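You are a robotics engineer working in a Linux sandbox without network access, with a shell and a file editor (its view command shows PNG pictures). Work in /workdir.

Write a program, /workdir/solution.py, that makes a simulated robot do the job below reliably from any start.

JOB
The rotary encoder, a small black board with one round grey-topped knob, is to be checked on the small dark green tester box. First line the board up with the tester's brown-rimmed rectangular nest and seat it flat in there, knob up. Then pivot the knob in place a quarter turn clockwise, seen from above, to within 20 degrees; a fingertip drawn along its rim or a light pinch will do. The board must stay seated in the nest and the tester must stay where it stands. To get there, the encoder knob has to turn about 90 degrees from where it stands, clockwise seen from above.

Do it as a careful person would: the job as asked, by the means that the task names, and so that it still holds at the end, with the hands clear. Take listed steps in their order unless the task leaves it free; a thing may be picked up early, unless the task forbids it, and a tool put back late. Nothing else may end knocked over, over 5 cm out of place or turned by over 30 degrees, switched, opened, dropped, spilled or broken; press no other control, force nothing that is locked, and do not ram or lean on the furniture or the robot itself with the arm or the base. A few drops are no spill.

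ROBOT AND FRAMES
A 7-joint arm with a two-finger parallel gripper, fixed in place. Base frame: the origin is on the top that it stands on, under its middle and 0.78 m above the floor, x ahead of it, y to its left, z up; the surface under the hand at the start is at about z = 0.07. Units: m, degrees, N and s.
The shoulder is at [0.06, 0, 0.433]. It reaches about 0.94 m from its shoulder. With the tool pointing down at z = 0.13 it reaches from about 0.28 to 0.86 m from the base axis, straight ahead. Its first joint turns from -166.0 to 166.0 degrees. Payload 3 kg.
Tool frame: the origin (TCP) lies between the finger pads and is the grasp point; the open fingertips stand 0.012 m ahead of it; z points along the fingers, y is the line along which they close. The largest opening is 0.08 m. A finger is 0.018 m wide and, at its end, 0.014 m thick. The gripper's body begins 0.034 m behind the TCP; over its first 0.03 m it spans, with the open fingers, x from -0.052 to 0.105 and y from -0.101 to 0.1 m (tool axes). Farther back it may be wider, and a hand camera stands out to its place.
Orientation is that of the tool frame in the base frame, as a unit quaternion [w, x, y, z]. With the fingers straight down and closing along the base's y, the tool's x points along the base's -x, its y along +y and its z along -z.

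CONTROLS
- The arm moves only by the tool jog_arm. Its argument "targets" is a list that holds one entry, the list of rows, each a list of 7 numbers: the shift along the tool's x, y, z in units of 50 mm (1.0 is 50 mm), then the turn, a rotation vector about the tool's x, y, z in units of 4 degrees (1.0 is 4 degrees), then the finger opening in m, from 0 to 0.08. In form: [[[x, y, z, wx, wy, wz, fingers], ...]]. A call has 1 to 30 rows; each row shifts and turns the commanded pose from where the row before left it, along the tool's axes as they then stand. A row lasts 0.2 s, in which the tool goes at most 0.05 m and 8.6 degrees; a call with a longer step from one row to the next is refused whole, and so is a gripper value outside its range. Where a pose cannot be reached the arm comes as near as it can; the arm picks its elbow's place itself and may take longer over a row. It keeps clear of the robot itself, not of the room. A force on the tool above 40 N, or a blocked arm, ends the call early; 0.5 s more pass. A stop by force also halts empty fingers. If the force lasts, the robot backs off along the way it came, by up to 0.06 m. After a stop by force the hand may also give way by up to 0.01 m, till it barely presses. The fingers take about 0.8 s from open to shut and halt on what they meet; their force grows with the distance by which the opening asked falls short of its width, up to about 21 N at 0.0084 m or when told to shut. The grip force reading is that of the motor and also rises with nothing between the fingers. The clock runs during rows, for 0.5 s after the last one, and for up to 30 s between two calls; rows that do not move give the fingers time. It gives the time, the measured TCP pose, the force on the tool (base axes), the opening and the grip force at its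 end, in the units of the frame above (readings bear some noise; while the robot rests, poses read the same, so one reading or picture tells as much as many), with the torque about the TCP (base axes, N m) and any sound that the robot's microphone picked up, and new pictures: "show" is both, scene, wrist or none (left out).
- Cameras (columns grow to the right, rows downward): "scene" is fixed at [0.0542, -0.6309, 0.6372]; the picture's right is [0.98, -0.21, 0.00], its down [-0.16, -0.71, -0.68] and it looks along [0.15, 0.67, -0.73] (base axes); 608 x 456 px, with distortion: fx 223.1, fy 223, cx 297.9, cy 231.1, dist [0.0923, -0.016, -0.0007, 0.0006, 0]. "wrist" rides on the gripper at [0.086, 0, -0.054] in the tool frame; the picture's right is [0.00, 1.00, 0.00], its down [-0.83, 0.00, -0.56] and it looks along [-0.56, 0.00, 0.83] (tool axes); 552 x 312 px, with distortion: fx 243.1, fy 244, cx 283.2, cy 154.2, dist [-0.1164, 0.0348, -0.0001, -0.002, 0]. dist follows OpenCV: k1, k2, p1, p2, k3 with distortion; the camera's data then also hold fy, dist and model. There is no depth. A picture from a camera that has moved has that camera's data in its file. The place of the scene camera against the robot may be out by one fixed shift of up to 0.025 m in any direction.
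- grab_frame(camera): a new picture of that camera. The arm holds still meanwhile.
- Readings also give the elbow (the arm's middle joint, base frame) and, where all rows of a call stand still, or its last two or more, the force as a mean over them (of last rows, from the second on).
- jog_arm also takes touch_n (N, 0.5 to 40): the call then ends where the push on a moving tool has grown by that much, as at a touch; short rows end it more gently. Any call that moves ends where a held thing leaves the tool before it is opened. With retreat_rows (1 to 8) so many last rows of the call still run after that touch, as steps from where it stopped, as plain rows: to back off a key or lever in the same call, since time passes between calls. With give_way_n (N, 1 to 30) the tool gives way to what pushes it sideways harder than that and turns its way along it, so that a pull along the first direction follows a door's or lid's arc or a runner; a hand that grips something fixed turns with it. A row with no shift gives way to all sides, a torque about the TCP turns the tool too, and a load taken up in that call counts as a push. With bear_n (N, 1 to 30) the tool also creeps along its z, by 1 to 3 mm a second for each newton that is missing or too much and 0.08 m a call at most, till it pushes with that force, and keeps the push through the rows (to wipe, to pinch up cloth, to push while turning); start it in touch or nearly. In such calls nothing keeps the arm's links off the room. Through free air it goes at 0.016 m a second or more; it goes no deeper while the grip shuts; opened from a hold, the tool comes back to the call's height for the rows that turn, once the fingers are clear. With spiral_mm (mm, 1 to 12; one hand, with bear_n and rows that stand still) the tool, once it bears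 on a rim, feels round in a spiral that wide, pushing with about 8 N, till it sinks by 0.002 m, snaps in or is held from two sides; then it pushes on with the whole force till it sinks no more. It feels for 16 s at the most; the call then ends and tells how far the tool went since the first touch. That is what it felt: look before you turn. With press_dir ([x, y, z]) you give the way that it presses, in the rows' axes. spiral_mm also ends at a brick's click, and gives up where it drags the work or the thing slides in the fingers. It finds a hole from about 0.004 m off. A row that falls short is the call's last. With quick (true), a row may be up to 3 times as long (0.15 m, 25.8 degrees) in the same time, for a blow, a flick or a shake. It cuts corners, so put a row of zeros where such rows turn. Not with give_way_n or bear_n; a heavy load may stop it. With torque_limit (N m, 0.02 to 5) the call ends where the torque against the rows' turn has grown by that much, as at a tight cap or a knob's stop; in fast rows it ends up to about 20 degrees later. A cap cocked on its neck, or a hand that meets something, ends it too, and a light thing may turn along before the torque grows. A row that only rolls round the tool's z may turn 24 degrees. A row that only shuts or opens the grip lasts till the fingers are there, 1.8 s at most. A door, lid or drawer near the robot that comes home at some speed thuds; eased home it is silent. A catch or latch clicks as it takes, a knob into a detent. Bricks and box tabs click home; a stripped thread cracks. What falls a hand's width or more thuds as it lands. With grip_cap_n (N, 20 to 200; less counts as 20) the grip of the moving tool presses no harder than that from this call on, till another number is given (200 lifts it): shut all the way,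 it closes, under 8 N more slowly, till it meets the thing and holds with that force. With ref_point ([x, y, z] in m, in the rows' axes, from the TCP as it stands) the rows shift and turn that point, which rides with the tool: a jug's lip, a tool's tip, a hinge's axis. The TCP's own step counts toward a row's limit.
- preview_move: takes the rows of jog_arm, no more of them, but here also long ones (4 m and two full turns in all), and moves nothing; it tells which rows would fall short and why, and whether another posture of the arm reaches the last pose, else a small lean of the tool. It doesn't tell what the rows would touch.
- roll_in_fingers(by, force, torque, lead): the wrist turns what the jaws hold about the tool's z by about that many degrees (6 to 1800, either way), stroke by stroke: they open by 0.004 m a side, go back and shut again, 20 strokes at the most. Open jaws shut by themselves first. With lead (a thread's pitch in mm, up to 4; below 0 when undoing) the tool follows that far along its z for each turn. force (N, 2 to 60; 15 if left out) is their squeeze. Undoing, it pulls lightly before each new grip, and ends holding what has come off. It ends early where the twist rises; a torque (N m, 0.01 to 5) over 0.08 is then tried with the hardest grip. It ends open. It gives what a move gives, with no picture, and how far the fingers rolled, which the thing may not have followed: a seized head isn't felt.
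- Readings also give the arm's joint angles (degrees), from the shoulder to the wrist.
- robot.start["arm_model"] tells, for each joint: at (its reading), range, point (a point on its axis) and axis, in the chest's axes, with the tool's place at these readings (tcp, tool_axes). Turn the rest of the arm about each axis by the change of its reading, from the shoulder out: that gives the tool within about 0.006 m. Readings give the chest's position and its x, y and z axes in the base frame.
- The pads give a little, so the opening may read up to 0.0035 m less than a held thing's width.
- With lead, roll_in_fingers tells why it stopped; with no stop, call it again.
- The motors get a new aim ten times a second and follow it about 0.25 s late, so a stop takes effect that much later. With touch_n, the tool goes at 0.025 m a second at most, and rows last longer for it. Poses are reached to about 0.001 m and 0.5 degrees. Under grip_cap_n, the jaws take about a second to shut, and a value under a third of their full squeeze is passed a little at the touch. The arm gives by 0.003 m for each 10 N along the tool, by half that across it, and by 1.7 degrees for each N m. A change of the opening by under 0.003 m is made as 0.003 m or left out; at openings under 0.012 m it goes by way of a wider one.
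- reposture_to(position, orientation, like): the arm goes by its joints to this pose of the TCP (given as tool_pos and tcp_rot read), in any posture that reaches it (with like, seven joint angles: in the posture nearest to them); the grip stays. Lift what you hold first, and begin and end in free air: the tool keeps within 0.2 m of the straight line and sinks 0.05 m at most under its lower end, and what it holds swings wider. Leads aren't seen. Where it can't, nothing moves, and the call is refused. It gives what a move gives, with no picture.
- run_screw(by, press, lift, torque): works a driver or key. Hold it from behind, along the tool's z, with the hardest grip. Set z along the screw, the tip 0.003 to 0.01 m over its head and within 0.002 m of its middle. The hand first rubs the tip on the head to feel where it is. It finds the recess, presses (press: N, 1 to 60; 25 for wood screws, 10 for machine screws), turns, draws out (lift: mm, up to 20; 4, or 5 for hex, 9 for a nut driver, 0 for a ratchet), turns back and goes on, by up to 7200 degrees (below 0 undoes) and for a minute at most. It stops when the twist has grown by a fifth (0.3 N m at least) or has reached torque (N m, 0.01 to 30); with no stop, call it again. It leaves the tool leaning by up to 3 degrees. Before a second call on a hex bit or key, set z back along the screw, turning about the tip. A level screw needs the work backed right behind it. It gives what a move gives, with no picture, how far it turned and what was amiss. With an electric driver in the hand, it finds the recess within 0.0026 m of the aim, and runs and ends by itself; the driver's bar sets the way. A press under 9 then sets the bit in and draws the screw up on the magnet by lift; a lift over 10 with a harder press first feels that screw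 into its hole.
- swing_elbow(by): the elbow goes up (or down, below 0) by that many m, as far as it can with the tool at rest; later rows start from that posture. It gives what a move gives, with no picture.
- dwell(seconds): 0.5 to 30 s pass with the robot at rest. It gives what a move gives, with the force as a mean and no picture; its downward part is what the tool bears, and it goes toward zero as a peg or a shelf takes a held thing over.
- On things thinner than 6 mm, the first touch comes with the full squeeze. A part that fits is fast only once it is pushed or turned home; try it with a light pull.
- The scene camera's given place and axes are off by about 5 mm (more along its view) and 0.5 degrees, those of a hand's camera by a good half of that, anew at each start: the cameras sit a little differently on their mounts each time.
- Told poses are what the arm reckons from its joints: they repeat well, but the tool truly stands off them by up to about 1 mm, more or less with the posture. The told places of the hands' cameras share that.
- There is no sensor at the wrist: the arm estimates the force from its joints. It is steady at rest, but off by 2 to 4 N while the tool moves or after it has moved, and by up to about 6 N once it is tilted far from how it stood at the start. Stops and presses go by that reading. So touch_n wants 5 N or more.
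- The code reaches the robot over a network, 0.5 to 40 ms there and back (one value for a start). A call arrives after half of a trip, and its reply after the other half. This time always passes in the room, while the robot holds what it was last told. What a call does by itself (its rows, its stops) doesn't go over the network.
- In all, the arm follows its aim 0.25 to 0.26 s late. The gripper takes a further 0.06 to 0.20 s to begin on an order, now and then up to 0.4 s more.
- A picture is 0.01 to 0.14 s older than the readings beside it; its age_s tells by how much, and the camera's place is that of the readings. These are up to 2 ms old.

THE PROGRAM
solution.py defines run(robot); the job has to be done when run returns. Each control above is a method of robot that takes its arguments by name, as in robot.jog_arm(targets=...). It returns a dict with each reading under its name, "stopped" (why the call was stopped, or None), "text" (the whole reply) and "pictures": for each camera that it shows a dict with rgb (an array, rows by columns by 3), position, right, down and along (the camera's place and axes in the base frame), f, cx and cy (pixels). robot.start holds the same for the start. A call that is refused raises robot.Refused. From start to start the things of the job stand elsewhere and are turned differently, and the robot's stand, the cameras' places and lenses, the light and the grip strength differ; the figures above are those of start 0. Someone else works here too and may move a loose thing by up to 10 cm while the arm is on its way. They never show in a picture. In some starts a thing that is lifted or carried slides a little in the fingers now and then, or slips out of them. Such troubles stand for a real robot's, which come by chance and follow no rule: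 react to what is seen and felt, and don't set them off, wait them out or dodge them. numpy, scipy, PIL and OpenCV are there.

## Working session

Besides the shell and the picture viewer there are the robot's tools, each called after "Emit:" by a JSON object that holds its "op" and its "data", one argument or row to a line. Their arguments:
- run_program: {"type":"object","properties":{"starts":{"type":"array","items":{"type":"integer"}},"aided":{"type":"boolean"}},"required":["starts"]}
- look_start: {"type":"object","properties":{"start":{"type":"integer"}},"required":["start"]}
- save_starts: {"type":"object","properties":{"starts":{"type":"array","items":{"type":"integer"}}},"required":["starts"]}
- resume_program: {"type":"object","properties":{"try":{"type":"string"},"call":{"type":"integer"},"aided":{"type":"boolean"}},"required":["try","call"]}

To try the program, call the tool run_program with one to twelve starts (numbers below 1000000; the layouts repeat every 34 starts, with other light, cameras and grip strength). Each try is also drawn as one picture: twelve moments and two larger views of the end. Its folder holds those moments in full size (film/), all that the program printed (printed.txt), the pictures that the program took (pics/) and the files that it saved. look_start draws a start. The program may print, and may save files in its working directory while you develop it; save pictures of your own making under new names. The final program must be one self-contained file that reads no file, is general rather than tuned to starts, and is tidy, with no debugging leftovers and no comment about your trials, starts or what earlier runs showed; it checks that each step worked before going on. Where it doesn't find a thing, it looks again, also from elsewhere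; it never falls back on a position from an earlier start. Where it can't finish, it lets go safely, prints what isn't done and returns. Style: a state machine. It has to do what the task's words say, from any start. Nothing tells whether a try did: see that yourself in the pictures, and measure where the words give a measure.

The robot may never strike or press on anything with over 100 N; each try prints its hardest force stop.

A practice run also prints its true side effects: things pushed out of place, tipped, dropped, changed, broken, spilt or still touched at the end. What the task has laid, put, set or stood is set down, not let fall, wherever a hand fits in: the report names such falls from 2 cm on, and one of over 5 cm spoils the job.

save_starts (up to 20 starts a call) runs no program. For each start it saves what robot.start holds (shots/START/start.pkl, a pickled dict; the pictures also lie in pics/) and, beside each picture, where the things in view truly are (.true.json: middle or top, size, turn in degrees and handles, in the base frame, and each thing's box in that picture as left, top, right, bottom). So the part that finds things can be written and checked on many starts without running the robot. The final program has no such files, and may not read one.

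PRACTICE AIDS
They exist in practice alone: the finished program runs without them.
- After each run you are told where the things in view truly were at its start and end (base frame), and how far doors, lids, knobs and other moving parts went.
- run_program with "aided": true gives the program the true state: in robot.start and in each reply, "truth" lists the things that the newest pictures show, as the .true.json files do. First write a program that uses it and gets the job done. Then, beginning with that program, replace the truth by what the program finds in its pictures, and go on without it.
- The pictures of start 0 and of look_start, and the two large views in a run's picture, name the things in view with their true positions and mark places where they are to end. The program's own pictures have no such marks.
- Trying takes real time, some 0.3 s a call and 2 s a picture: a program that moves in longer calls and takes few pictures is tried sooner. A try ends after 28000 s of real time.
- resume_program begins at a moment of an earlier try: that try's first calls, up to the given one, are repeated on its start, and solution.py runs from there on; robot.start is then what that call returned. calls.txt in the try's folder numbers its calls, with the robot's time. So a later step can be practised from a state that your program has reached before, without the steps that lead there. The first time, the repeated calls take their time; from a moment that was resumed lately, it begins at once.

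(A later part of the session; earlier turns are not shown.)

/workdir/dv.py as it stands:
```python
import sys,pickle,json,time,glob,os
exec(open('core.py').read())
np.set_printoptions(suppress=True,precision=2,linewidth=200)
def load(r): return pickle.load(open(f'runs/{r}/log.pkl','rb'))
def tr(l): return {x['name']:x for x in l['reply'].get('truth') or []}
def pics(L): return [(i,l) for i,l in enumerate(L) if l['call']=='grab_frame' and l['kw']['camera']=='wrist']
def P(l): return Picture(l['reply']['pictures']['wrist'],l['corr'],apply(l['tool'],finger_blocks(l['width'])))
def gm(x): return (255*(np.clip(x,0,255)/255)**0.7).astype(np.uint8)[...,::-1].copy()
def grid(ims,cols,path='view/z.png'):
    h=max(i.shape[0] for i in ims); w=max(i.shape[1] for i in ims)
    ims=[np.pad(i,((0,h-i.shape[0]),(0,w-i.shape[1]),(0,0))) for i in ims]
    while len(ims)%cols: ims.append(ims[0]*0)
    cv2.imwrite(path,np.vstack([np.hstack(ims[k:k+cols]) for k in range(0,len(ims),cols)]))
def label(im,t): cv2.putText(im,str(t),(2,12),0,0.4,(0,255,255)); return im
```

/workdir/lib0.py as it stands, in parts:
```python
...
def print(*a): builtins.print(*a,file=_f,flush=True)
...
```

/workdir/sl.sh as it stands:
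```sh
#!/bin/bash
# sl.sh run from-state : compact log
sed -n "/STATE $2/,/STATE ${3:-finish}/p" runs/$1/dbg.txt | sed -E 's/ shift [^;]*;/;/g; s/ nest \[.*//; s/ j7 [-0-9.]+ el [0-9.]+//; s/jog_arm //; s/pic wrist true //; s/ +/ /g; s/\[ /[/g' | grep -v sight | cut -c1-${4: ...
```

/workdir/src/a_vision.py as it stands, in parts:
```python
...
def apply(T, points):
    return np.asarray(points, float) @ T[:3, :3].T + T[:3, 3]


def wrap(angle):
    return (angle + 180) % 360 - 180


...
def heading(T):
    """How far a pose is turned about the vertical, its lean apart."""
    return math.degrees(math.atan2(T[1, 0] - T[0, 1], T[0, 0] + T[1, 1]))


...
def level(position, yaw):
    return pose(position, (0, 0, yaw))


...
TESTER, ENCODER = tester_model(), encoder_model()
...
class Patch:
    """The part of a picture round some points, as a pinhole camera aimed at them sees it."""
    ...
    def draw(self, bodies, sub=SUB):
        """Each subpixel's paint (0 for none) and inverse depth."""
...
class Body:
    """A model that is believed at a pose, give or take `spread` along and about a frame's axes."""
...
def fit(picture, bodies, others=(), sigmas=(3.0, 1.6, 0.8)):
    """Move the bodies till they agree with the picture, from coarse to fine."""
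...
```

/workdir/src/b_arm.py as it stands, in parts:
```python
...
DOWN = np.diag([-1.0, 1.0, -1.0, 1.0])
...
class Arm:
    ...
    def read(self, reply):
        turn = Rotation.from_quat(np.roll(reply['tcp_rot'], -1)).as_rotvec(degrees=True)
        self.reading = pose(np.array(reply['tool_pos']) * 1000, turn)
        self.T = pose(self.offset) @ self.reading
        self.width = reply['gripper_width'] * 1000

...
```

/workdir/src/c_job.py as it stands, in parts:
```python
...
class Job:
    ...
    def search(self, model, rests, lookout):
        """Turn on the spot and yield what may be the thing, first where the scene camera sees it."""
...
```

Emit:
{"op": "run_program", "data": {
  "starts": [15,16,17,18,19,20,21,22,23,24,25,26],
  "aided": true
}}

```text
start 15: the program ran to its end; ended at 71 s after 52 calls; force stops 0; side effects: none; picture: runs/009_start15/film.png
truly, at the start (base frame, m): rotary encoder middle [0.156, -0.5, 0.077], turned 18.0 degrees; encoder nest top [0.325, -0.508, 0.09], turned -45.0 degrees; encoder knob middle [0.156, -0.503, 0.093], turned to 0.0 degrees (shut 0.0, open 360.0); tare button middle [0.221, -0.251, 0.089], slid to -0.0 (shut 0.0, open 0.002); parts scale middle [0.231, -0.202, 0.08], turned -45.0 degrees; encoder tester middle [0.34, -0.524, 0.083], turned -45.0 degrees
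truly, at the end (base frame, m): rotary encoder middle [0.325, -0.508, 0.097], turned -48.0 degrees; encoder nest top [0.325, -0.508, 0.09], turned -45.0 degrees; encoder knob middle [0.322, -0.51, 0.113], turned to 85.9 degrees (shut 0.0, open 360.0); encoder tester switch middle [0.353, -0.551, 0.094], turned to 12.0 degrees (shut -12.0, open 12.0); encoder tester middle [0.34, -0.524, 0.083], turned -45.0 degrees; probe lead middle [0.543, -0.554, 0.077]; hot plate switch middle [0.456, -0.326, 0.097], turned to -12.0 degrees (shut -12.0, open 12.0); probe lead middle [0.612, -0.527, 0.08]; reflow hot plate middle [0.54, -0.302, 0.104], turned -45.0 degrees; meter dial middle [0.629, -0.431, 0.11], turned to -60.0 degrees (shut -60.0, open 60.0); multimeter middle [0.634, -0.427, 0.093], turned -45.0 degrees; test probe middle [0.707, -0.615, 0.077], turned -45.0 degrees; test probe middle [0.743, -0.58, 0.077], turned -45.0 degrees
truly, parts that move: encoder knob turns from 0 (shut) to 360 (open) degrees: 0 at the start, -0.7 to 85.9 on the way, 85.9 at the end; tare button slides from 0 (shut) to 2 (open) mm: -0 at the start, -0 to -0 on the way, -0 at the end; encoder tester switch turns from -12 (shut) to 12 (open) degrees: 12 at the start, 12 to 12 on the way, 12 at the end; hot plate switch turns from -12 (shut) to 12 (open) degrees: -12 at the start, -12 to -12 on the way, -12 at the end; meter dial turns from -60 (shut) to 60 (open) degrees: -60 at the start, -60 to -60 on the way, -60 at the end
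The board is seated and the knob is turned a quarter turn clockwise.
grasp carry line_up lower inspect turn inspect finish

start 16: the program ran to its end; ended at 68 s after 50 calls; force stops 0; side effects: none; picture: runs/009_start16/film.png
truly, at the start (base frame, m): rotary encoder middle [0.305, -0.527, 0.077], turned -92.0 degrees; encoder nest top [0.395, -0.549, 0.09], turned -45.0 degrees; encoder knob middle [0.302, -0.527, 0.093], turned to 0.0 degrees (shut 0.0, open 360.0); tare button middle [0.292, -0.292, 0.089], slid to -0.0 (shut 0.0, open 0.002); hot plate switch middle [0.491, -0.291, 0.097], turned to -12.0 degrees (shut -12.0, open 12.0); parts scale middle [0.301, -0.243, 0.08], turned -45.0 degrees; encoder tester middle [0.411, -0.565, 0.083], turned -45.0 degrees; encoder tester switch middle [0.423, -0.592, 0.094], turned to 12.0 degrees (shut -12.0, open 12.0); reflow hot plate middle [0.575, -0.266, 0.104], turned -45.0 degrees; probe lead middle [0.579, -0.519, 0.077]; meter dial middle [0.665, -0.396, 0.11], turned to -60.0 degrees (shut -60.0, open 60.0); probe lead middle [0.647, -0.491, 0.08]; multimeter middle [0.669, -0.391, 0.093], turned -45.0 degrees; relay module middle [0.704, -0.131, 0.365], turned -48.0 degrees; display module middle [0.613, -0.042, 0.293], turned -46.0 degrees
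truly, at the end (base frame, m): rotary encoder middle [0.395, -0.549, 0.097], turned -46.0 degrees; encoder nest top [0.395, -0.549, 0.09], turned -45.0 degrees; encoder knob middle [0.393, -0.551, 0.113], turned to 88.7 degrees (shut 0.0, open 360.0); encoder tester switch middle [0.423, -0.592, 0.094], turned to 12.0 degrees (shut -12.0, open 12.0); encoder tester middle [0.411, -0.565, 0.083], turned -45.0 degrees; probe lead middle [0.579, -0.519, 0.077]; probe lead middle [0.647, -0.491, 0.08]; meter dial middle [0.665, -0.396, 0.11], turned to -60.0 degrees (shut -60.0, open 60.0); multimeter middle [0.669, -0.391, 0.093], turned -45.0 degrees; test probe middle [0.743, -0.58, 0.077], turned -45.0 degrees; reflow hot plate middle [0.575, -0.266, 0.104], turned -45.0 degrees; parts scale middle [0.301, -0.243, 0.08], turned -45.0 degrees; test probe middle [0.778, -0.544, 0.077], turned -45.0 degrees; power resistor middle [0.794, -0.493, 0.077], turned -45.0 degrees
truly, parts that move: encoder knob turns from 0 (shut) to 360 (open) degrees: 0 at the start, 0 to 88.7 on the way, 88.7 at the end; tare button slides from 0 (shut) to 2 (open) mm: -0 at the start, -0 to -0 on the way, -0 at the end; hot plate switch turns from -12 (shut) to 12 (open) degrees: -12 at the start, -12 to -12 on the way, -12 at the end; encoder tester switch turns from -12 (shut) to 12 (open) degrees: 12 at the start, 12 to 12 on the way, 12 at the end; meter dial turns from -60 (shut) to 60 (open) degrees: -60 at the start, -60 to -60 on the way, -60 at the end
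The board is seated and the knob is turned a quarter turn clockwise.
grasp carry line_up lower inspect turn inspect finish

start 17: the program ran to its end; ended at 86 s after 63 calls; force stops 0; side effects: none; picture: runs/009_start17/film.png
truly, at the start (base frame, m): rotary encoder middle [0.216, -0.592, 0.077], turned -100.0 degrees; encoder nest top [0.358, -0.471, 0.09], turned -45.0 degrees; encoder knob middle [0.213, -0.592, 0.093], turned to 0.0 degrees (shut 0.0, open 360.0)
truly, at the end (base frame, m): rotary encoder middle [0.357, -0.471, 0.097], turned -48.0 degrees; encoder nest top [0.358, -0.471, 0.09], turned -45.0 degrees; encoder knob middle [0.355, -0.473, 0.113], turned to 86.1 degrees (shut 0.0, open 360.0); encoder tester switch middle [0.386, -0.514, 0.094], turned to 12.0 degrees (shut -12.0, open 12.0); encoder tester middle [0.373, -0.486, 0.083], turned -45.0 degrees; probe lead middle [0.543, -0.484, 0.077]; probe lead middle [0.611, -0.456, 0.08]; meter dial middle [0.629, -0.361, 0.11], turned to -60.0 degrees (shut -60.0, open 60.0); multimeter middle [0.634, -0.356, 0.093], turned -45.0 degrees; reflow hot plate middle [0.54, -0.231, 0.104], turned -45.0 degrees; parts scale middle [0.264, -0.165, 0.08], turned -45.0 degrees; test probe middle [0.707, -0.544, 0.077], turned -45.0 degrees; test probe middle [0.742, -0.509, 0.077], turned -45.0 degrees; power resistor middle [0.758, -0.458, 0.077], turned -45.0 degrees
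truly, parts that move: encoder knob turns from 0 (shut) to 360 (open) degrees: 0 at the start, 0 to 86.1 on the way, 86.1 at the end; encoder tester switch turns from -12 (shut) to 12 (open) degrees: 12 at the start, 12 to 12 on the way, 12 at the end; hot plate switch turns from -12 (shut) to 12 (open) degrees: -12 at the start, -12 to -12 on the way, -12 at the end; meter dial turns from -60 (shut) to 60 (open) degrees: -60 at the start, -60 to -60 on the way, -60 at the end; grey fan switch turns from -12 (shut) to 12 (open) degrees: -12 at the start, -12 to -12 on the way, -12 at the end
The board is seated and the knob is turned a quarter turn clockwise.
grasp find_again grasp carry line_up lower inspect turn inspect finish

start 18: the program ran to its end; ended at 73 s after 50 calls; force stops 0; side effects: none; picture: runs/009_start18/film.png
truly, at the start (base frame, m): rotary encoder middle [0.046, -0.475, 0.077], turned -132.0 degrees; encoder nest top [0.316, -0.499, 0.09], turned -45.0 degrees; encoder knob middle [0.044, -0.472, 0.093], turned to 0.0 degrees (shut 0.0, open 360.0); encoder tester switch middle [0.343, -0.542, 0.094], turned to 12.0 degrees (shut -12.0, open 12.0); encoder tester middle [0.331, -0.515, 0.083], turned -45.0 degrees
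truly, at the end (base frame, m): rotary encoder middle [0.315, -0.499, 0.097], turned -45.0 degrees; encoder nest top [0.316, -0.499, 0.09], turned -45.0 degrees; encoder knob middle [0.312, -0.501, 0.113], turned to 90.0 degrees (shut 0.0, open 360.0); encoder tester switch middle [0.343, -0.542, 0.094], turned to 12.0 degrees (shut -12.0, open 12.0); encoder tester middle [0.331, -0.515, 0.083], turned -45.0 degrees; hot plate switch middle [0.456, -0.326, 0.097], turned to -12.0 degrees (shut -12.0, open 12.0); probe lead middle [0.543, -0.554, 0.077]; probe lead middle [0.612, -0.527, 0.08]; reflow hot plate middle [0.54, -0.302, 0.104], turned -45.0 degrees; meter dial middle [0.629, -0.431, 0.11], turned to -60.0 degrees (shut -60.0, open 60.0); multimeter middle [0.634, -0.427, 0.093], turned -45.0 degrees; test probe middle [0.707, -0.615, 0.077], turned -45.0 degrees; test probe middle [0.743, -0.58, 0.077], turned -45.0 degrees
truly, parts that move: encoder knob turns from 0 (shut) to 360 (open) degrees: 0 at the start, -0.1 to 90 on the way, 90 at the end; encoder tester switch turns from -12 (shut) to 12 (open) degrees: 12 at the start, 12 to 12 on the way, 12 at the end; hot plate switch turns from -12 (shut) to 12 (open) degrees: -12 at the start, -12 to -12 on the way, -12 at the end; tare button slides from 0 (shut) to 2 (open) mm: -0 at the start, -0 to -0 on the way, -0 at the end; meter dial turns from -60 (shut) to 60 (open) degrees: -60 at the start, -60 to -60 on the way, -60 at the end; grey fan switch turns from -12 (shut) to 12 (open) degrees: -12 at the start, -12 to -12 on the way, -12 at the end
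The board is seated and the knob is turned a quarter turn clockwise.
grasp carry line_up lower inspect turn inspect finish

start 19: the program ran to its end; ended at 96 s after 81 calls; force stops 0; side effects: none; picture: runs/009_start19/film.png
truly, at the start (base frame, m): rotary encoder middle [0.189, -0.478, 0.077], turned -94.0 degrees; encoder nest top [0.342, -0.603, 0.09], turned -45.0 degrees; encoder knob middle [0.185, -0.478, 0.093], turned to 0.0 degrees (shut 0.0, open 360.0); tare button middle [0.238, -0.346, 0.089], slid to -0.0 (shut 0.0, open 0.002); parts scale middle [0.248, -0.297, 0.08], turned -45.0 degrees; encoder tester middle [0.357, -0.619, 0.083], turned -45.0 degrees
truly, at the end (base frame, m): rotary encoder middle [0.343, -0.602, 0.097], turned -48.0 degrees; encoder nest top [0.342, -0.603, 0.09], turned -45.0 degrees; encoder knob middle [0.34, -0.604, 0.113], turned to 86.9 degrees (shut 0.0, open 360.0); encoder tester switch middle [0.37, -0.646, 0.094], turned to 12.0 degrees (shut -12.0, open 12.0); encoder tester middle [0.357, -0.619, 0.083], turned -45.0 degrees; probe lead middle [0.543, -0.554, 0.077]; probe lead middle [0.612, -0.527, 0.08]; tare button middle [0.238, -0.346, 0.089], slid to -0.0 (shut 0.0, open 0.002); hot plate switch middle [0.456, -0.326, 0.097], turned to -12.0 degrees (shut -12.0, open 12.0); parts scale middle [0.248, -0.297, 0.08], turned -45.0 degrees; multimeter middle [0.634, -0.427, 0.093], turned -45.0 degrees; test probe middle [0.707, -0.615, 0.077], turned -45.0 degrees; reflow hot plate middle [0.54, -0.302, 0.104], turned -45.0 degrees; test probe middle [0.743, -0.58, 0.077], turned -45.0 degrees
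truly, parts that move: encoder knob turns from 0 (shut) to 360 (open) degrees: 0 at the start, 0 to 86.9 on the way, 86.9 at the end; tare button slides from 0 (shut) to 2 (open) mm: -0 at the start, -0 to -0 on the way, -0 at the end; encoder tester switch turns from -12 (shut) to 12 (open) degrees: 12 at the start, 12 to 12 on the way, 12 at the end; hot plate switch turns from -12 (shut) to 12 (open) degrees: -12 at the start, -12 to -12 on the way, -12 at the end; meter dial turns from -60 (shut) to 60 (open) degrees: -60 at the start, -60 to -60 on the way, -60 at the end
The board is seated and the knob is turned a quarter turn clockwise.
grasp carry find_again grasp carry line_up lower inspect turn inspect finish

start 20: the program ran to its end; ended at 82 s after 61 calls; force stops 0; side effects: none; picture: runs/009_start20/film.png
truly, at the start (base frame, m): rotary encoder middle [0.201, -0.455, 0.077], turned -113.0 degrees; encoder nest top [0.327, -0.547, 0.09], turned -45.0 degrees; encoder knob middle [0.198, -0.454, 0.093], turned to 0.0 degrees (shut 0.0, open 360.0)
truly, at the end (base frame, m): rotary encoder middle [0.327, -0.546, 0.097], turned -47.0 degrees; encoder nest top [0.327, -0.547, 0.09], turned -45.0 degrees; encoder knob middle [0.324, -0.548, 0.113], turned to 88.1 degrees (shut 0.0, open 360.0); encoder tester switch middle [0.354, -0.59, 0.094], turned to 12.0 degrees (shut -12.0, open 12.0); encoder tester middle [0.342, -0.562, 0.083], turned -45.0 degrees; probe lead middle [0.543, -0.483, 0.077]; probe lead middle [0.612, -0.456, 0.08]; hot plate switch middle [0.456, -0.256, 0.097], turned to -12.0 degrees (shut -12.0, open 12.0); meter dial middle [0.629, -0.36, 0.11], turned to -60.0 degrees (shut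 -60.0, open 60.0); multimeter middle [0.634, -0.356, 0.093], turned -45.0 degrees; test probe middle [0.707, -0.544, 0.077], turned -45.0 degrees; reflow hot plate middle [0.54, -0.231, 0.104], turned -45.0 degrees; test probe middle [0.743, -0.509, 0.077], turned -45.0 degrees
truly, parts that move: encoder knob turns from 0 (shut) to 360 (open) degrees: 0 at the start, 0 to 88.1 on the way, 88.1 at the end; encoder tester switch turns from -12 (shut) to 12 (open) degrees: 12 at the start, 12 to 12 on the way, 12 at the end; hot plate switch turns from -12 (shut) to 12 (open) degrees: -12 at the start, -12 to -12 on the way, -12 at the end; meter dial turns from -60 (shut) to 60 (open) degrees: -60 at the start, -60 to -60 on the way, -60 at the end; tare button slides from 0 (shut) to 2 (open) mm: -0 at the start, -0 to -0 on the way, -0 at the end
The board is seated and the knob is turned a quarter turn clockwise.
grasp carry line_up lower line_up lower inspect turn inspect finish

start 21: the program ran to its end; ended at 92 s after 62 calls; force stops 0; side effects: none; picture: runs/009_start21/film.png
truly, at the start (base frame, m): rotary encoder middle [0.249, -0.71, 0.077], turned 138.0 degrees; encoder nest top [0.33, -0.514, 0.09], turned -45.0 degrees; encoder knob middle [0.251, -0.708, 0.093], turned to 0.0 degrees (shut 0.0, open 360.0); encoder tester middle [0.346, -0.529, 0.083], turned -45.0 degrees; encoder tester switch middle [0.358, -0.557, 0.094], turned to 12.0 degrees (shut -12.0, open 12.0); tare button middle [0.227, -0.257, 0.089], slid to -0.0 (shut 0.0, open 0.002)
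truly, at the end (base frame, m): rotary encoder middle [0.331, -0.513, 0.097], turned -48.0 degrees; encoder nest top [0.33, -0.514, 0.09], turned -45.0 degrees; encoder knob middle [0.328, -0.515, 0.113], turned to 87.7 degrees (shut 0.0, open 360.0); encoder tester switch middle [0.358, -0.557, 0.094], turned to 12.0 degrees (shut -12.0, open 12.0); encoder tester middle [0.346, -0.529, 0.083], turned -45.0 degrees; probe lead middle [0.543, -0.554, 0.077]; hot plate switch middle [0.456, -0.326, 0.097], turned to -12.0 degrees (shut -12.0, open 12.0); probe lead middle [0.612, -0.527, 0.08]; meter dial middle [0.629, -0.431, 0.11], turned to -60.0 degrees (shut -60.0, open 60.0); reflow hot plate middle [0.54, -0.302, 0.104], turned -45.0 degrees; multimeter middle [0.634, -0.427, 0.093], turned -45.0 degrees; test probe middle [0.743, -0.58, 0.077], turned -45.0 degrees
truly, parts that move: encoder knob turns from 0 (shut) to 360 (open) degrees: 0 at the start, 0 to 87.7 on the way, 87.7 at the end; encoder tester switch turns from -12 (shut) to 12 (open) degrees: 12 at the start, 12 to 12 on the way, 12 at the end; tare button slides from 0 (shut) to 2 (open) mm: -0 at the start, -0 to -0 on the way, -0 at the end; hot plate switch turns from -12 (shut) to 12 (open) degrees: -12 at the start, -12 to -12 on the way, -12 at the end; meter dial turns from -60 (shut) to 60 (open) degrees: -60 at the start, -60 to -60 on the way, -60 at the end; grey fan switch turns from -12 (shut) to 12 (open) degrees: -12 at the start, -12 to -12 on the way, -12 at the end
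The board is seated and the knob is turned a quarter turn clockwise.
grasp find_again grasp carry line_up lower inspect turn inspect finish

start 22: the program ran to its end; ended at 75 s after 53 calls; force stops 0; side effects: none; picture: runs/009_start22/film.png
truly, at the start (base frame, m): rotary encoder middle [0.22, -0.49, 0.077], turned 60.0 degrees; encoder nest top [0.362, -0.475, 0.09], turned -45.0 degrees; encoder knob middle [0.222, -0.492, 0.093], turned to 0.0 degrees (shut 0.0, open 360.0); tare button middle [0.259, -0.218, 0.089], slid to -0.0 (shut 0.0, open 0.002); parts scale middle [0.268, -0.169, 0.08], turned -45.0 degrees; encoder tester middle [0.378, -0.491, 0.083], turned -45.0 degrees; encoder tester switch middle [0.39, -0.518, 0.094], turned to 12.0 degrees (shut -12.0, open 12.0)
truly, at the end (base frame, m): rotary encoder middle [0.361, -0.475, 0.097], turned -46.0 degrees; encoder nest top [0.362, -0.475, 0.09], turned -45.0 degrees; encoder knob middle [0.359, -0.477, 0.113], turned to 88.5 degrees (shut 0.0, open 360.0); encoder tester switch middle [0.39, -0.518, 0.094], turned to 12.0 degrees (shut -12.0, open 12.0); encoder tester middle [0.378, -0.491, 0.083], turned -45.0 degrees; probe lead middle [0.579, -0.519, 0.077]; hot plate switch middle [0.491, -0.291, 0.097], turned to -12.0 degrees (shut -12.0, open 12.0); probe lead middle [0.647, -0.491, 0.08]; meter dial middle [0.665, -0.396, 0.11], turned to -60.0 degrees (shut -60.0, open 60.0); reflow hot plate middle [0.575, -0.266, 0.104], turned -45.0 degrees; multimeter middle [0.669, -0.391, 0.093], turned -45.0 degrees; test probe middle [0.778, -0.544, 0.077], turned -45.0 degrees
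truly, parts that move: encoder knob turns from 0 (shut) to 360 (open) degrees: 0 at the start, -0.1 to 88.5 on the way, 88.5 at the end; tare button slides from 0 (shut) to 2 (open) mm: -0 at the start, -0 to -0 on the way, -0 at the end; encoder tester switch turns from -12 (shut) to 12 (open) degrees: 12 at the start, 12 to 12 on the way, 12 at the end; hot plate switch turns from -12 (shut) to 12 (open) degrees: -12 at the start, -12 to -12 on the way, -12 at the end; meter dial turns from -60 (shut) to 60 (open) degrees: -60 at the start, -60 to -60 on the way, -60 at the end; grey fan switch turns from -12 (shut) to 12 (open) degrees: -12 at the start, -12 to -12 on the way, -12 at the end
The board is seated and the knob is turned a quarter turn clockwise.
grasp carry line_up lower inspect turn inspect finish

start 23: the program ran to its end; ended at 66 s after 51 calls; force stops 0; side effects: none; picture: runs/009_start23/film.png
truly, at the start (base frame, m): rotary encoder middle [0.23, -0.634, 0.077], turned -80.0 degrees; encoder nest top [0.322, -0.694, 0.09], turned -45.0 degrees; encoder knob middle [0.227, -0.635, 0.093], turned to 0.0 degrees (shut 0.0, open 360.0); tare button middle [0.219, -0.436, 0.089], slid to -0.0 (shut 0.0, open 0.002); parts scale middle [0.228, -0.387, 0.08], turned -45.0 degrees
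truly, at the end (base frame, m): rotary encoder middle [0.322, -0.694, 0.097], turned -47.0 degrees; encoder nest top [0.322, -0.694, 0.09], turned -45.0 degrees; encoder knob middle [0.319, -0.696, 0.113], turned to 87.4 degrees (shut 0.0, open 360.0); encoder tester switch middle [0.35, -0.736, 0.094], turned to 12.0 degrees (shut -12.0, open 12.0); encoder tester middle [0.338, -0.709, 0.083], turned -45.0 degrees; probe lead middle [0.543, -0.625, 0.077]; probe lead middle [0.612, -0.597, 0.08]; hot plate switch middle [0.456, -0.397, 0.097], turned to -12.0 degrees (shut -12.0, open 12.0); parts scale middle [0.228, -0.387, 0.08], turned -45.0 degrees; multimeter middle [0.634, -0.498, 0.093], turned -45.0 degrees; test probe middle [0.707, -0.686, 0.077], turned -45.0 degrees; reflow hot plate middle [0.54, -0.372, 0.104], turned -45.0 degrees; test probe middle [0.743, -0.65, 0.077], turned -45.0 degrees
truly, parts that move: encoder knob turns from 0 (shut) to 360 (open) degrees: 0 at the start, 0 to 87.4 on the way, 87.4 at the end; tare button slides from 0 (shut) to 2 (open) mm: -0 at the start, -0 to -0 on the way, -0 at the end; encoder tester switch turns from -12 (shut) to 12 (open) degrees: 12 at the start, 12 to 12 on the way, 12 at the end; hot plate switch turns from -12 (shut) to 12 (open) degrees: -12 at the start, -12 to -12 on the way, -12 at the end; meter dial turns from -60 (shut) to 60 (open) degrees: -60 at the start, -60 to -60 on the way, -60 at the end
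The board is seated and the knob is turned a quarter turn clockwise.
grasp carry line_up lower inspect turn inspect finish

start 24: the program ran to its end; ended at 84 s after 61 calls; force stops 0; side effects: none; picture: runs/009_start24/film.png
truly, at the start (base frame, m): rotary encoder middle [0.205, -0.502, 0.077], turned 42.0 degrees; encoder nest top [0.325, -0.508, 0.09], turned -45.0 degrees; encoder knob middle [0.207, -0.504, 0.093], turned to 0.0 degrees (shut 0.0, open 360.0); charger board middle [0.522, -0.027, 0.358], turned -50.0 degrees; display module middle [0.616, -0.115, 0.293], turned -42.0 degrees; positioning drawer middle [0.614, -0.079, 0.37], slid to 0.0 (shut 0.0, open 0.115); controller board middle [0.527, -0.017, 0.297], turned -52.0 degrees; blank boards drawer middle [0.614, -0.079, 0.435], slid to -0.0 (shut 0.0, open 0.115); displays drawer middle [0.614, -0.079, 0.304], slid to 0.0 (shut 0.0, open 0.115); charger board middle [0.549, -0.001, 0.358], turned -41.0 degrees; chargers drawer middle [0.524, 0.011, 0.37], slid to 0.0 (shut 0.0, open 0.115); controller board middle [0.49, 0.012, 0.297], turned -49.0 degrees; capacitors drawer middle [0.524, 0.011, 0.435], slid to 0.0 (shut 0.0, open 0.115); controllers drawer middle [0.524, 0.011, 0.304], slid to 0.0 (shut 0.0, open 0.115); motion sensor board middle [0.667, -0.17, 0.297], turned -39.0 degrees; grey fan rotor middle [0.571, -0.115, 0.17], turned to -0.0 degrees (shut 0.0, open 360.0)
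truly, at the end (base frame, m): rotary encoder middle [0.324, -0.509, 0.097], turned -48.0 degrees; encoder nest top [0.325, -0.508, 0.09], turned -45.0 degrees; encoder knob middle [0.322, -0.511, 0.113], turned to 86.6 degrees (shut 0.0, open 360.0); encoder tester switch middle [0.352, -0.551, 0.094], turned to 12.0 degrees (shut -12.0, open 12.0); encoder tester middle [0.34, -0.524, 0.083], turned -45.0 degrees; probe lead middle [0.543, -0.554, 0.077]; hot plate switch middle [0.456, -0.326, 0.097], turned to -12.0 degrees (shut -12.0, open 12.0); probe lead middle [0.611, -0.527, 0.08]; reflow hot plate middle [0.54, -0.302, 0.104], turned -45.0 degrees; meter dial middle [0.629, -0.431, 0.11], turned to -60.0 degrees (shut -60.0, open 60.0); multimeter middle [0.634, -0.427, 0.093], turned -45.0 degrees; parts scale middle [0.231, -0.202, 0.08], turned -45.0 degrees; test probe middle [0.707, -0.615, 0.077], turned -45.0 degrees; test probe middle [0.742, -0.58, 0.077], turned -45.0 degrees
truly, parts that move: encoder knob turns from 0 (shut) to 360 (open) degrees: 0 at the start, 0 to 86.6 on the way, 86.6 at the end; positioning drawer slides from 0 (shut) to 115 (open) mm: 0 at the start, 0 to 0 on the way, 0 at the end; blank boards drawer slides from 0 (shut) to 115 (open) mm: -0 at the start, -0 to -0 on the way, -0 at the end; displays drawer slides from 0 (shut) to 115 (open) mm: 0 at the start, 0 to 0 on the way, 0 at the end; chargers drawer slides from 0 (shut) to 115 (open) mm: 0 at the start, 0 to 0 on the way, 0 at the end; capacitors drawer slides from 0 (shut) to 115 (open) mm: 0 at the start, 0 to 0 on the way, 0 at the end; controllers drawer slides from 0 (shut) to 115 (open) mm: 0 at the start, 0 to 0 on the way, 0 at the end; grey fan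 rotor turns from 0 (shut) to 360 (open) degrees: -0 at the start, -0 to -0 on the way, -0 at the end
The board is seated and the knob is turned a quarter turn clockwise.
grasp find_again grasp carry line_up lower inspect turn inspect finish

start 25: the program ran to its end; ended at 79 s after 64 calls; force stops 0; side effects: none; picture: runs/009_start25/film.png
truly, at the start (base frame, m): rotary encoder middle [0.244, -0.489, 0.077], turned -28.0 degrees; encoder nest top [0.337, -0.537, 0.09], turned -45.0 degrees; encoder knob middle [0.243, -0.491, 0.093], turned to 0.0 degrees (shut 0.0, open 360.0)
truly, at the end (base frame, m): rotary encoder middle [0.337, -0.537, 0.097], turned -48.0 degrees; encoder nest top [0.337, -0.537, 0.09], turned -45.0 degrees; encoder knob middle [0.335, -0.539, 0.113], turned to 83.4 degrees (shut 0.0, open 360.0); encoder tester switch middle [0.365, -0.58, 0.094], turned to 12.0 degrees (shut -12.0, open 12.0); encoder tester middle [0.352, -0.553, 0.083], turned -45.0 degrees; probe lead middle [0.543, -0.483, 0.077]; tare button middle [0.233, -0.28, 0.089], slid to -0.0 (shut 0.0, open 0.002); probe lead middle [0.612, -0.456, 0.08]; parts scale middle [0.243, -0.231, 0.08], turned -45.0 degrees; multimeter middle [0.634, -0.356, 0.093], turned -45.0 degrees; test probe middle [0.707, -0.544, 0.077], turned -45.0 degrees; test probe middle [0.743, -0.509, 0.077], turned -45.0 degrees
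truly, parts that move: encoder knob turns from 0 (shut) to 360 (open) degrees: 0 at the start, -3 to 83.4 on the way, 83.4 at the end; encoder tester switch turns from -12 (shut) to 12 (open) degrees: 12 at the start, 12 to 12 on the way, 12 at the end; tare button slides from 0 (shut) to 2 (open) mm: -0 at the start, -0 to -0 on the way, -0 at the end; hot plate switch turns from -12 (shut) to 12 (open) degrees: -12 at the start, -12 to -12 on the way, -12 at the end; meter dial turns from -60 (shut) to 60 (open) degrees: -60 at the start, -60 to -60 on the way, -60 at the end
The board is seated and the knob is turned a quarter turn clockwise.
grasp find_again grasp carry line_up lower inspect turn inspect finish

start 26: the program ran to its end; ended at 80 s after 58 calls; force stops 0; side effects: none; picture: runs/009_start26/film.png
truly, at the start (base frame, m): rotary encoder middle [0.259, -0.593, 0.077], turned -97.0 degrees; encoder nest top [0.34, -0.453, 0.09], turned -45.0 degrees; encoder knob middle [0.256, -0.592, 0.093], turned to 0.0 degrees (shut 0.0, open 360.0)
truly, at the end (base frame, m): rotary encoder middle [0.341, -0.453, 0.097], turned -49.0 degrees; encoder nest top [0.34, -0.453, 0.09], turned -45.0 degrees; encoder knob middle [0.338, -0.455, 0.113], turned to 86.4 degrees (shut 0.0, open 360.0); encoder tester switch middle [0.368, -0.496, 0.094], turned to 12.0 degrees (shut -12.0, open 12.0); encoder tester middle [0.356, -0.469, 0.083], turned -45.0 degrees; probe lead middle [0.543, -0.483, 0.077]; hot plate switch middle [0.456, -0.256, 0.097], turned to -12.0 degrees (shut -12.0, open 12.0); probe lead middle [0.612, -0.456, 0.08]; meter dial middle [0.629, -0.36, 0.11], turned to -60.0 degrees (shut -60.0,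 open 60.0); reflow hot plate middle [0.54, -0.231, 0.104], turned -45.0 degrees; multimeter middle [0.634, -0.356, 0.093], turned -45.0 degrees; parts scale middle [0.246, -0.147, 0.08], turned -45.0 degrees; test probe middle [0.707, -0.544, 0.077], turned -45.0 degrees; test probe middle [0.743, -0.509, 0.077], turned -45.0 degrees; power resistor middle [0.758, -0.458, 0.077], turned -45.0 degrees
truly, parts that move: encoder knob turns from 0 (shut) to 360 (open) degrees: 0 at the start, 0 to 86.4 on the way, 86.4 at the end; encoder tester switch turns from -12 (shut) to 12 (open) degrees: 12 at the start, 12 to 12 on the way, 12 at the end; hot plate switch turns from -12 (shut) to 12 (open) degrees: -12 at the start, -12 to -12 on the way, -12 at the end; tare button slides from 0 (shut) to 2 (open) mm: -0 at the start, -0 to -0 on the way, -0 at the end; meter dial turns from -60 (shut) to 60 (open) degrees: -60 at the start, -60 to -60 on the way, -60 at the end; grey fan switch turns from -12 (shut) to 12 (open) degrees: -12 at the start, -12 to -12 on the way, -12 at the end
The board is seated and the knob is turned a quarter turn clockwise.
grasp carry line_up lower inspect turn inspect finish
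```

```bash
cd /workdir && cat > sm.py <<'E'
import sys,re,glob
for r in sys.argv[1:]:
    st='';out=[];last=''
    for ln in open(r+'/dbg.txt'):
        if ln.startswith('STATE'):
            st=ln.split()[1]
            if st=='lower': out.append('LU'+last)
        m=re.search(r'board in nest \[(.*)\]',ln)
        if m:
            v=[float(x) for x in m[1].split()]; last='(%.1f %.1f %.1f|%.0f %.0f %.0f)'%tuple(v)
            if st in('inspect',): out.append('I'+last)
        m=re.search(r'el [\d.]+ +(\S.*)',ln)
        if m: out.append(f'[{st}: {m[1].strip()[:60]}]')
        m=re.search(r'pointer (\S+) (\S+) (\S+)',ln)
        if m: out.append(f'p{m[1]}/{m[2]}/{m[3]}')
    print(r[5:],*out)
E
python sm.py runs/009_*; ./sl.sh 009_start20 carry inspect 200
```

```text
009_start15 LU(0.1 0.3 6.8|-0 -0 1) I(-0.7 0.2 -0.0|-0 1 -1) p276.0/70.1/4.7 I(-0.2 -0.1 0.3|-0 1 -4) p190.0/59.7/3.9
009_start16 LU(0.3 -0.5 7.5|-0 -0 -0) I(-0.8 0.1 -0.0|0 0 -0) p275.0/73.2/2.0 I(-0.5 -0.1 0.2|-0 0 -2) p187.0/99.1/2.4
009_start17 LU(0.4 0.1 6.1|0 -1 -0) I(-1.0 -0.3 0.7|0 -0 0) p274.0/70.2/2.9 I(-0.6 -0.4 0.9|0 -0 -4) p189.0/68.6/4.4
009_start18 LU(-0.3 0.3 6.2|0 -0 -1) I(-0.8 -0.0 0.5|0 -1 -1) p274.0/41.6/2.0 I(-1.0 -0.1 0.5|0 -0 -0) p184.0/40.7/2.9
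009_start19 [carry: stopped in row 7: the held thing left the tool; the commande] LU(0.3 0.5 7.1|0 -0 -1) I(0.0 0.5 -0.1|-0 0 -0) p273.0/69.1/3.6 I(0.4 1.1 -0.1|0 0 -4) p188.0/75.0/3.6
009_start20 LU(-0.1 -0.3 7.3|-0 1 0) [lower: click, click stopped in row 5: the force on the tool changed] LU(-0.4 0.1 7.0|0 0 -0) I(-0.8 0.2 0.1|0 0 -0) p273.0/97.3/4.1 I(-0.6 0.7 0.3|0 0 -3) p187.0/92.6/4.1
009_start21 LU(0.4 -0.1 6.7|-0 -0 -0) I(-0.0 -0.1 -0.1|0 0 -0) p272.0/87.8/3.8 I(-0.4 0.8 0.5|0 0 -3) p187.0/72.9/3.5
009_start22 LU(0.2 0.2 6.8|0 0 -0) I(-1.0 -0.1 0.7|-0 0 -1) p274.0/68.2/3.0 I(-0.6 -0.2 0.2|0 0 -2) p186.0/76.2/4.1
009_start23 LU(0.4 0.2 6.6|-0 0 -0) I(-0.5 0.1 0.9|0 -1 0) p273.0/36.5/1.3 I(-0.2 0.1 0.7|0 -1 -2) p186.0/24.8/0.8
009_start24 LU(-0.3 -0.3 7.3|-0 -0 -0) I(-1.2 -0.2 0.9|0 -0 -1) p274.0/56.7/2.8 I(-0.3 -0.2 0.9|0 -0 -4) p188.0/52.9/4.0
009_start25 LU(0.5 -0.1 7.0|0 0 -0) I(-0.2 -0.3 0.3|-0 0 -0) p274.0/75.9/4.2 I(0.0 0.0 0.2|-1 0 -4) p192.0/73.5/4.2
009_start26 LU(-0.0 0.4 7.0|0 -0 0) I(-0.5 0.4 0.9|0 -0 -0) pNone/2.8/2.4 I(-1.0 0.6 0.1|0 1 0) p271.0/45.3/3.1 I(-0.1 0.5 1.0|-0 -1 -4) p189.0/48.2/2.1
STATE carry
 #28 t 43.1 p [198.3 -454.4 133.4] F [1.1, -0.4, -1.3] w 0.0139 26.4 
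 #29 t 46.2 p [325.9 -551.3 132. ] F [0.6, 0.7, 1.3] w 0.0139 26.9 
STATE line_up
 #30 enc [0.329, -0.549, 0.109] -44.0 0 knob [0.326, -0.551, 0.125] -0.0
 fit E like 0.78 at [323.98 -549.18 103.31] yaw -44.4 tilt 1.3; T like 0.86 at [325.74 -546.81 90.42] yaw -45.1 tilt 0.0;
 board in
 #31 t 47.9 p [324.4 -550. 126. ] F [-0.1, 0.3, 1.8] w 0.0139 26.3 
 #32 enc [0.328, -0.548, 0.104] -45.0 1 knob [0.325, -0.55, 0.119] -0.0
 fit E like 0.78 at [323.24 -548.15 97.33] yaw -44.7 tilt 0.9; T like 0.80 at [326.11 -546.71 90.11] yaw -45.2 tilt 0.1;
 board in
 #33 t 49.3 p [325.1 -550.7 126. ] F [-0.3, 0.4, 0.6] w 0.0139 27.2 
 #34 enc [0.328, -0.549, 0.103] -45.0 1 knob [0.326, -0.551, 0.119] -0.0
 fit E like 0.77 at [323.53 -549.01 97.46] yaw -44.7 tilt 1.0; T like 0.79 at [326.02 -546.62 90.17] yaw -45.1 tilt 0.1;
 board in
STATE lower
 #35 t 51.4 p [325.1 -551.6 123.3] F [-0.5, 1.4, 2.8] w 0.0139 27.2 click, click stopped in row 5: the force on the tool changed by as much as was asked; the commanded pose now lies on the row's line,
 #36 t 52.4 p [324.5 -550.6 127.8] F [0.9, 0.2, -0.6] w 0.0139 27.1 
STATE line_up
 #37 enc [0.328, -0.549, 0.105] -45.0 1 knob [0.325, -0.551, 0.121] 0.2
 fit E like 0.81 at [324.48 -550.4 98.92] yaw -44.8 tilt 2.3; T like 0.85 at [325.96 -546.83 90.15] yaw -45.1 tilt 0.1;
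 board in
 fit E like 0.81 at [324.7 -550.63 98.48] yaw -44.6 tilt 1.7; T like 0.85 at [325.96 -546.83 90.14] yaw -45.1 tilt 0.1;
 board in
 #38 t 54.2 p [324.5 -550.5 127.5] F [0.9, 0.3, -0.6] w 0.0139 27.1 
 #39 t 54.9 p [323.7 -549.7 127.3] F [1.3, 0.0, -0.2] w 0.0139 27.2 
 #40 enc [0.327, -0.548, 0.105] -45.0 1 knob [0.324, -0.55, 0.121] 0.2
 fit E like 0.81 at [324.12 -550.02 98.22] yaw -44.9 tilt 1.9; T like 0.84 at [326.05 -547.01 90.09] yaw -45.1 tilt 0.1;
 board in
 #41 t 56.6 p [323.6 -549.5 126.5] F [0.5, 0.9, 0.7] w 0.0139 26.8 
 #42 enc [0.327, -0.547, 0.104] -45.0 1 knob [0.324, -0.549, 0.12] 0.2
 fit E like 0.82 at [323.47 -548.88 97.25] yaw -45.4 tilt 0.3; T like 0.81 at [326.01 -547. 90.22] yaw -45.2 tilt 0.1;
 board in
STATE lower
 #43 t 58.6 p [324. -549.4 121.2] F [0.3, 0.7, 1.0] w 0.0139 27.0 
 #44 enc [0.327, -0.547, 0.099] -45.0 1 knob [0.325, -0.549, 0.114] 0.2
 fit E like 0.78 at [323.38 -548.54 92.27] yaw -47.0 tilt 0.4; T like 0.76 at [325.97 -546.79 90.16] yaw -45.1 tilt 0.1;
 board in
 #45 t 60.4 p [323.9 -549.3 120.9] F [0.1, 1.0, 1.1] w 0.0448 0.1 
STATE inspect
```

```bash
cd /workdir && grep -A40 "STATE calibrate" runs/009_start20/dbg.txt | grep cal | tail -2; sed -n '/STATE grasp/,/STATE carry/p' runs/009_start20/dbg.txt | grep -E "fit|pic|jog" | sed -E 's/ nest \[.*//; s/ F \[.*//; s/ +/ /g' | cut -c1-150; cat > ov.py <<'E'
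# overlay of model edges: ov.py RUN:i,j
exec(open('dv.py').read())
def overlay(pic,bodies,z=4,margin=6):
    patch=Patch(pic,apply(bodies[0][1],bodies[0][0].points),margin); lab,_=patch.draw(bodies,z)
    im=cv2.resize(gm(patch.rgb),None,fx=z,fy=z,interpolation=cv2.INTER_CUBIC); a=im.copy()
    e=(lab!=np.roll(lab,1,0))|(lab!=np.roll(lab,1,1)); a[e]=(0.5*a[e]+(0,0,127)).astype(np.uint8)
    v=cv2.resize(patch.valid.astype(np.uint8),None,fx=z,fy=z,interpolation=0)==0; a[v,0]=160
    return im,a
if __name__=='__main__':
  ims=[]
  for arg in sys.argv[1:]:
    r,ids=arg.split(':'); L=load(r)
    for i in map(int,ids.split(',')):
        l,n=L[i],L[i+1]; pic=P(l)
        T=n['encoder'] if not(l['state']=='grasp' and l['width']<20) else l['tool']@n['held']
        im,a=overlay(pic,[(ENCODER,T),(TESTER,n['nest'])],3); ims+=[label(im,f'{r} {i}'),a]
  grid(ims,6)
E
python ov.py 009_start20:25,27,34,42
```

```text
    cal [ 0.98 -1.53  1.17 -0.27 -0.17  0.11] [ 326.65 -547.09   90.38    0.      0.    -45.16] 0.41
    cal [ 0.84 -1.5   1.08 -0.2  -0.18  0.1 ] [ 326.43 -547.08   90.34    0.      0.    -45.16] 0.66
 #20 jog_arm t 36.8 p [ 199.2 -455. 147.1]
 #21 pic wrist true enc [0.201, -0.455, 0.077] -113.0 0 knob [0.198, -0.454, 0.093] 0.0
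 fit E like 0.84 at [ 197.69 -452.98 71.06] yaw -112.6 tilt 0.6 shift [ 0.29 0.56 0.62 0.17 -0.53 -0.15];
 #22 jog_arm t 38.1 p [ 198.1 -453.8 123.7]
 #23 pic wrist true enc [0.201, -0.455, 0.077] -113.0 0 knob [0.198, -0.454, 0.093] 0.0
 fit E like 0.84 at [ 197.55 -452.7 70.97] yaw -112.5 tilt 0.3 shift [-0.14 0.29 -0.09 0.21 -0.2 0.12];
 #24 jog_arm t 39.7 p [ 198.7 -454. 99.5]
 #25 pic wrist true enc [0.201, -0.455, 0.077] -113.0 0 knob [0.198, -0.454, 0.093] 0.0
 fit E like 0.83 at [ 197.73 -452.89 70.61] yaw -112.5 tilt 0.2 shift [ 0.17 -0.19 -0.36 0.18 -0.16 -0.08];
 #26 jog_arm t 41.2 p [ 198.7 -454. 99.7]
 #27 pic wrist true enc [0.201, -0.455, 0.077] -113.0 0 knob [0.199, -0.454, 0.093] 0.0
 fit E like 0.81 at [ 198.53 -452.05 71.08] yaw -113.8 tilt 0.2 shift [ 0.81 0.84 0.47 0.06 -0.18 -1.22];
```

View /workdir/view/z.png

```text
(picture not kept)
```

```bash
cd /workdir && cat > d9.py <<'E'
exec(open('dv.py').read())
rows=[]
for r in sorted(glob.glob('runs/009_*')):
  r=r[5:]; L=load(r); PP=pics(L)
  g=[(i,l) for i,l in PP if l['state']=='grasp'][-4:]
  nest=g[0][1]['nest']; tn=[tr(l)['encoder nest'] for i,l in PP if 'encoder nest' in tr(l)][0]
  out=[]
  for i,l in g:
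    pic=P(l); T0=level([*l['encoder'][:2,3],l['bench']],heading(l['encoder']))
    b=Body(ENCODER,T0,(5,5,.1,.1,.1,8),level(T0[:3,3],0)); fit(pic,[b],[(TESTER,l['nest'])])
    e=tr(l)['rotary encoder']; k=np.array(tr(l)['encoder knob']['centre'])*1000
    Rt=level((0,0,0),heading(l['tool']@DOWN))[:3,:3]
    d=(b.T[:3,3]-k)-(nest[:3,3]-np.array(tn['top'])*1000)
    out.append([*(d@Rt)[:2],wrap(heading(b.T)-e['yaw'])])
  lu=[l for i,l in PP if l['state']=='line_up'][-1]; t=tr(lu)
  dn=(np.array(t['encoder knob']['centre'])-t['encoder nest']['top'])*1000@level((0,0,0),t['encoder nest']['yaw'])[:3,:3]+[0,3.2,0]
  rows.append(np.r_[np.ravel(out),dn[:2]]); print(r[4:],np.round(out,1).tolist(),'off',round(wrap(heading(g[-1][1]['tool']@DOWN)-e['yaw'])),'true in nest',dn[:2].round(1),'bench',round(l['bench'],1))
rows=np.array(rows); print(rows.mean(0)); print(rows.std(0))
E
python d9.py; grep -h -A7 "STATE calibrate" runs/009_start15/dbg.txt | grep -o "p \[.*el [0-9.]*" | head -3; grep -h "j7" runs/009_start2[0-6]/dbg.txt | sed -E 's/.*j7 ([-0-9.]+) el ([0-9.]+).*/\1 \2/' | sort -n | awk 'NR%25==1' | tr '\n' ';'
```

```text
start15 [[1.2, 0.8, 0.2], [1.1, 0.7, 0.4], [0.9, 0.8, 0.8], [1.0, 0.9, 1.2]] off 0 true in nest [-0.7 -0.3] bench 70.2
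start16 [[-0.3, -0.6, -0.2], [-0.5, -0.7, 0.4], [-0.9, -0.8, 0.1], [-1.0, -1.3, 0.3]] off 1 true in nest [ 0.7 -0.3] bench 69.9
start17 [[0.5, 0.2, -0.8], [0.1, 0.6, -0.6], [-0.2, -0.1, -0.6], [-0.1, 0.2, -0.2]] off -1 true in nest [0.  0.4] bench 70.3
start18 [[0.4, 0.1, -0.3], [0.2, 0.1, -0.3], [-0.0, -0.0, -0.3], [-0.0, -0.4, 0.6]] off -1 true in nest [-1.4  0.4] bench 69.8
start19 [[0.6, 0.1, 0.2], [0.2, 0.1, 0.2], [0.3, 0.0, 0.7], [-0.0, 0.4, -0.2]] off 0 true in nest [0.  0.4] bench 70.2
start20 [[-0.4, -0.1, 0.2], [-0.6, -0.4, 0.5], [-0.8, -0.2, 0.5], [-0.7, -0.7, -0.0]] off 0 true in nest [-0.7 -0.3] bench 70.3
start21 [[0.2, 0.8, 0.6], [0.0, 0.9, 0.9], [-0.3, 0.8, 1.2], [-0.1, 0.9, 0.7]] off -49 true in nest [0.  0.4] bench 70.0
start22 [[0.4, 0.2, -0.3], [0.6, 0.2, 0.2], [-0.1, 0.5, 0.2], [-0.4, 0.7, 0.2]] off 0 true in nest [0.  0.4] bench 69.4
start23 [[0.3, -0.7, -0.0], [0.5, -1.0, 0.2], [0.4, -1.0, -0.1], [0.2, -0.8, -0.5]] off 0 true in nest [0.  0.4] bench 70.0
start24 [[0.5, 0.2, -1.0], [0.4, 0.4, -0.4], [-0.1, 0.3, -0.5], [0.9, -0.0, 0.4]] off -1 true in nest [-1.4 -1. ] bench 69.9
start25 [[1.4, -0.9, -0.3], [0.3, 0.3, 0.5], [-0.1, 0.1, 0.9], [-0.3, 0.9, 0.8]] off 0 true in nest [ 0.7 -0.3] bench 69.3
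start26 [[0.8, -0.5, -0.5], [0.8, -0.4, -0.4], [0.8, -0.4, -0.5], [0.9, -0.1, -0.4]] off -1 true in nest [0.  0.4] bench 69.7
[ 0.46 -0.05 -0.18  0.25  0.06  0.13 -0.02  0.01  0.21  0.04  0.05  0.23 -0.24  0.02]
[0.49 0.54 0.44 0.47 0.56 0.44 0.54 0.54 0.59 0.6  0.71 0.49 0.67 0.46]
p [ 339.1 -537.3  150.1] F [-0.5, -0.2, 0.6] w 0.0799 0.0 j7 13.6 el 0.636
p [ 361.1 -544.3  158.8] F [-1.3, -0.2, 0.1] w 0.0799 0.1 j7 -24.6 el 0.5919
-153.4 0.684;-113.8 0.678;-98.3 0.6418;-77.6 0.634;-41.9 0.6878;-17.9 0.592;-12.7 0.626;-5.3 0.6601;5.3 0.656;33.3 0.601;
```

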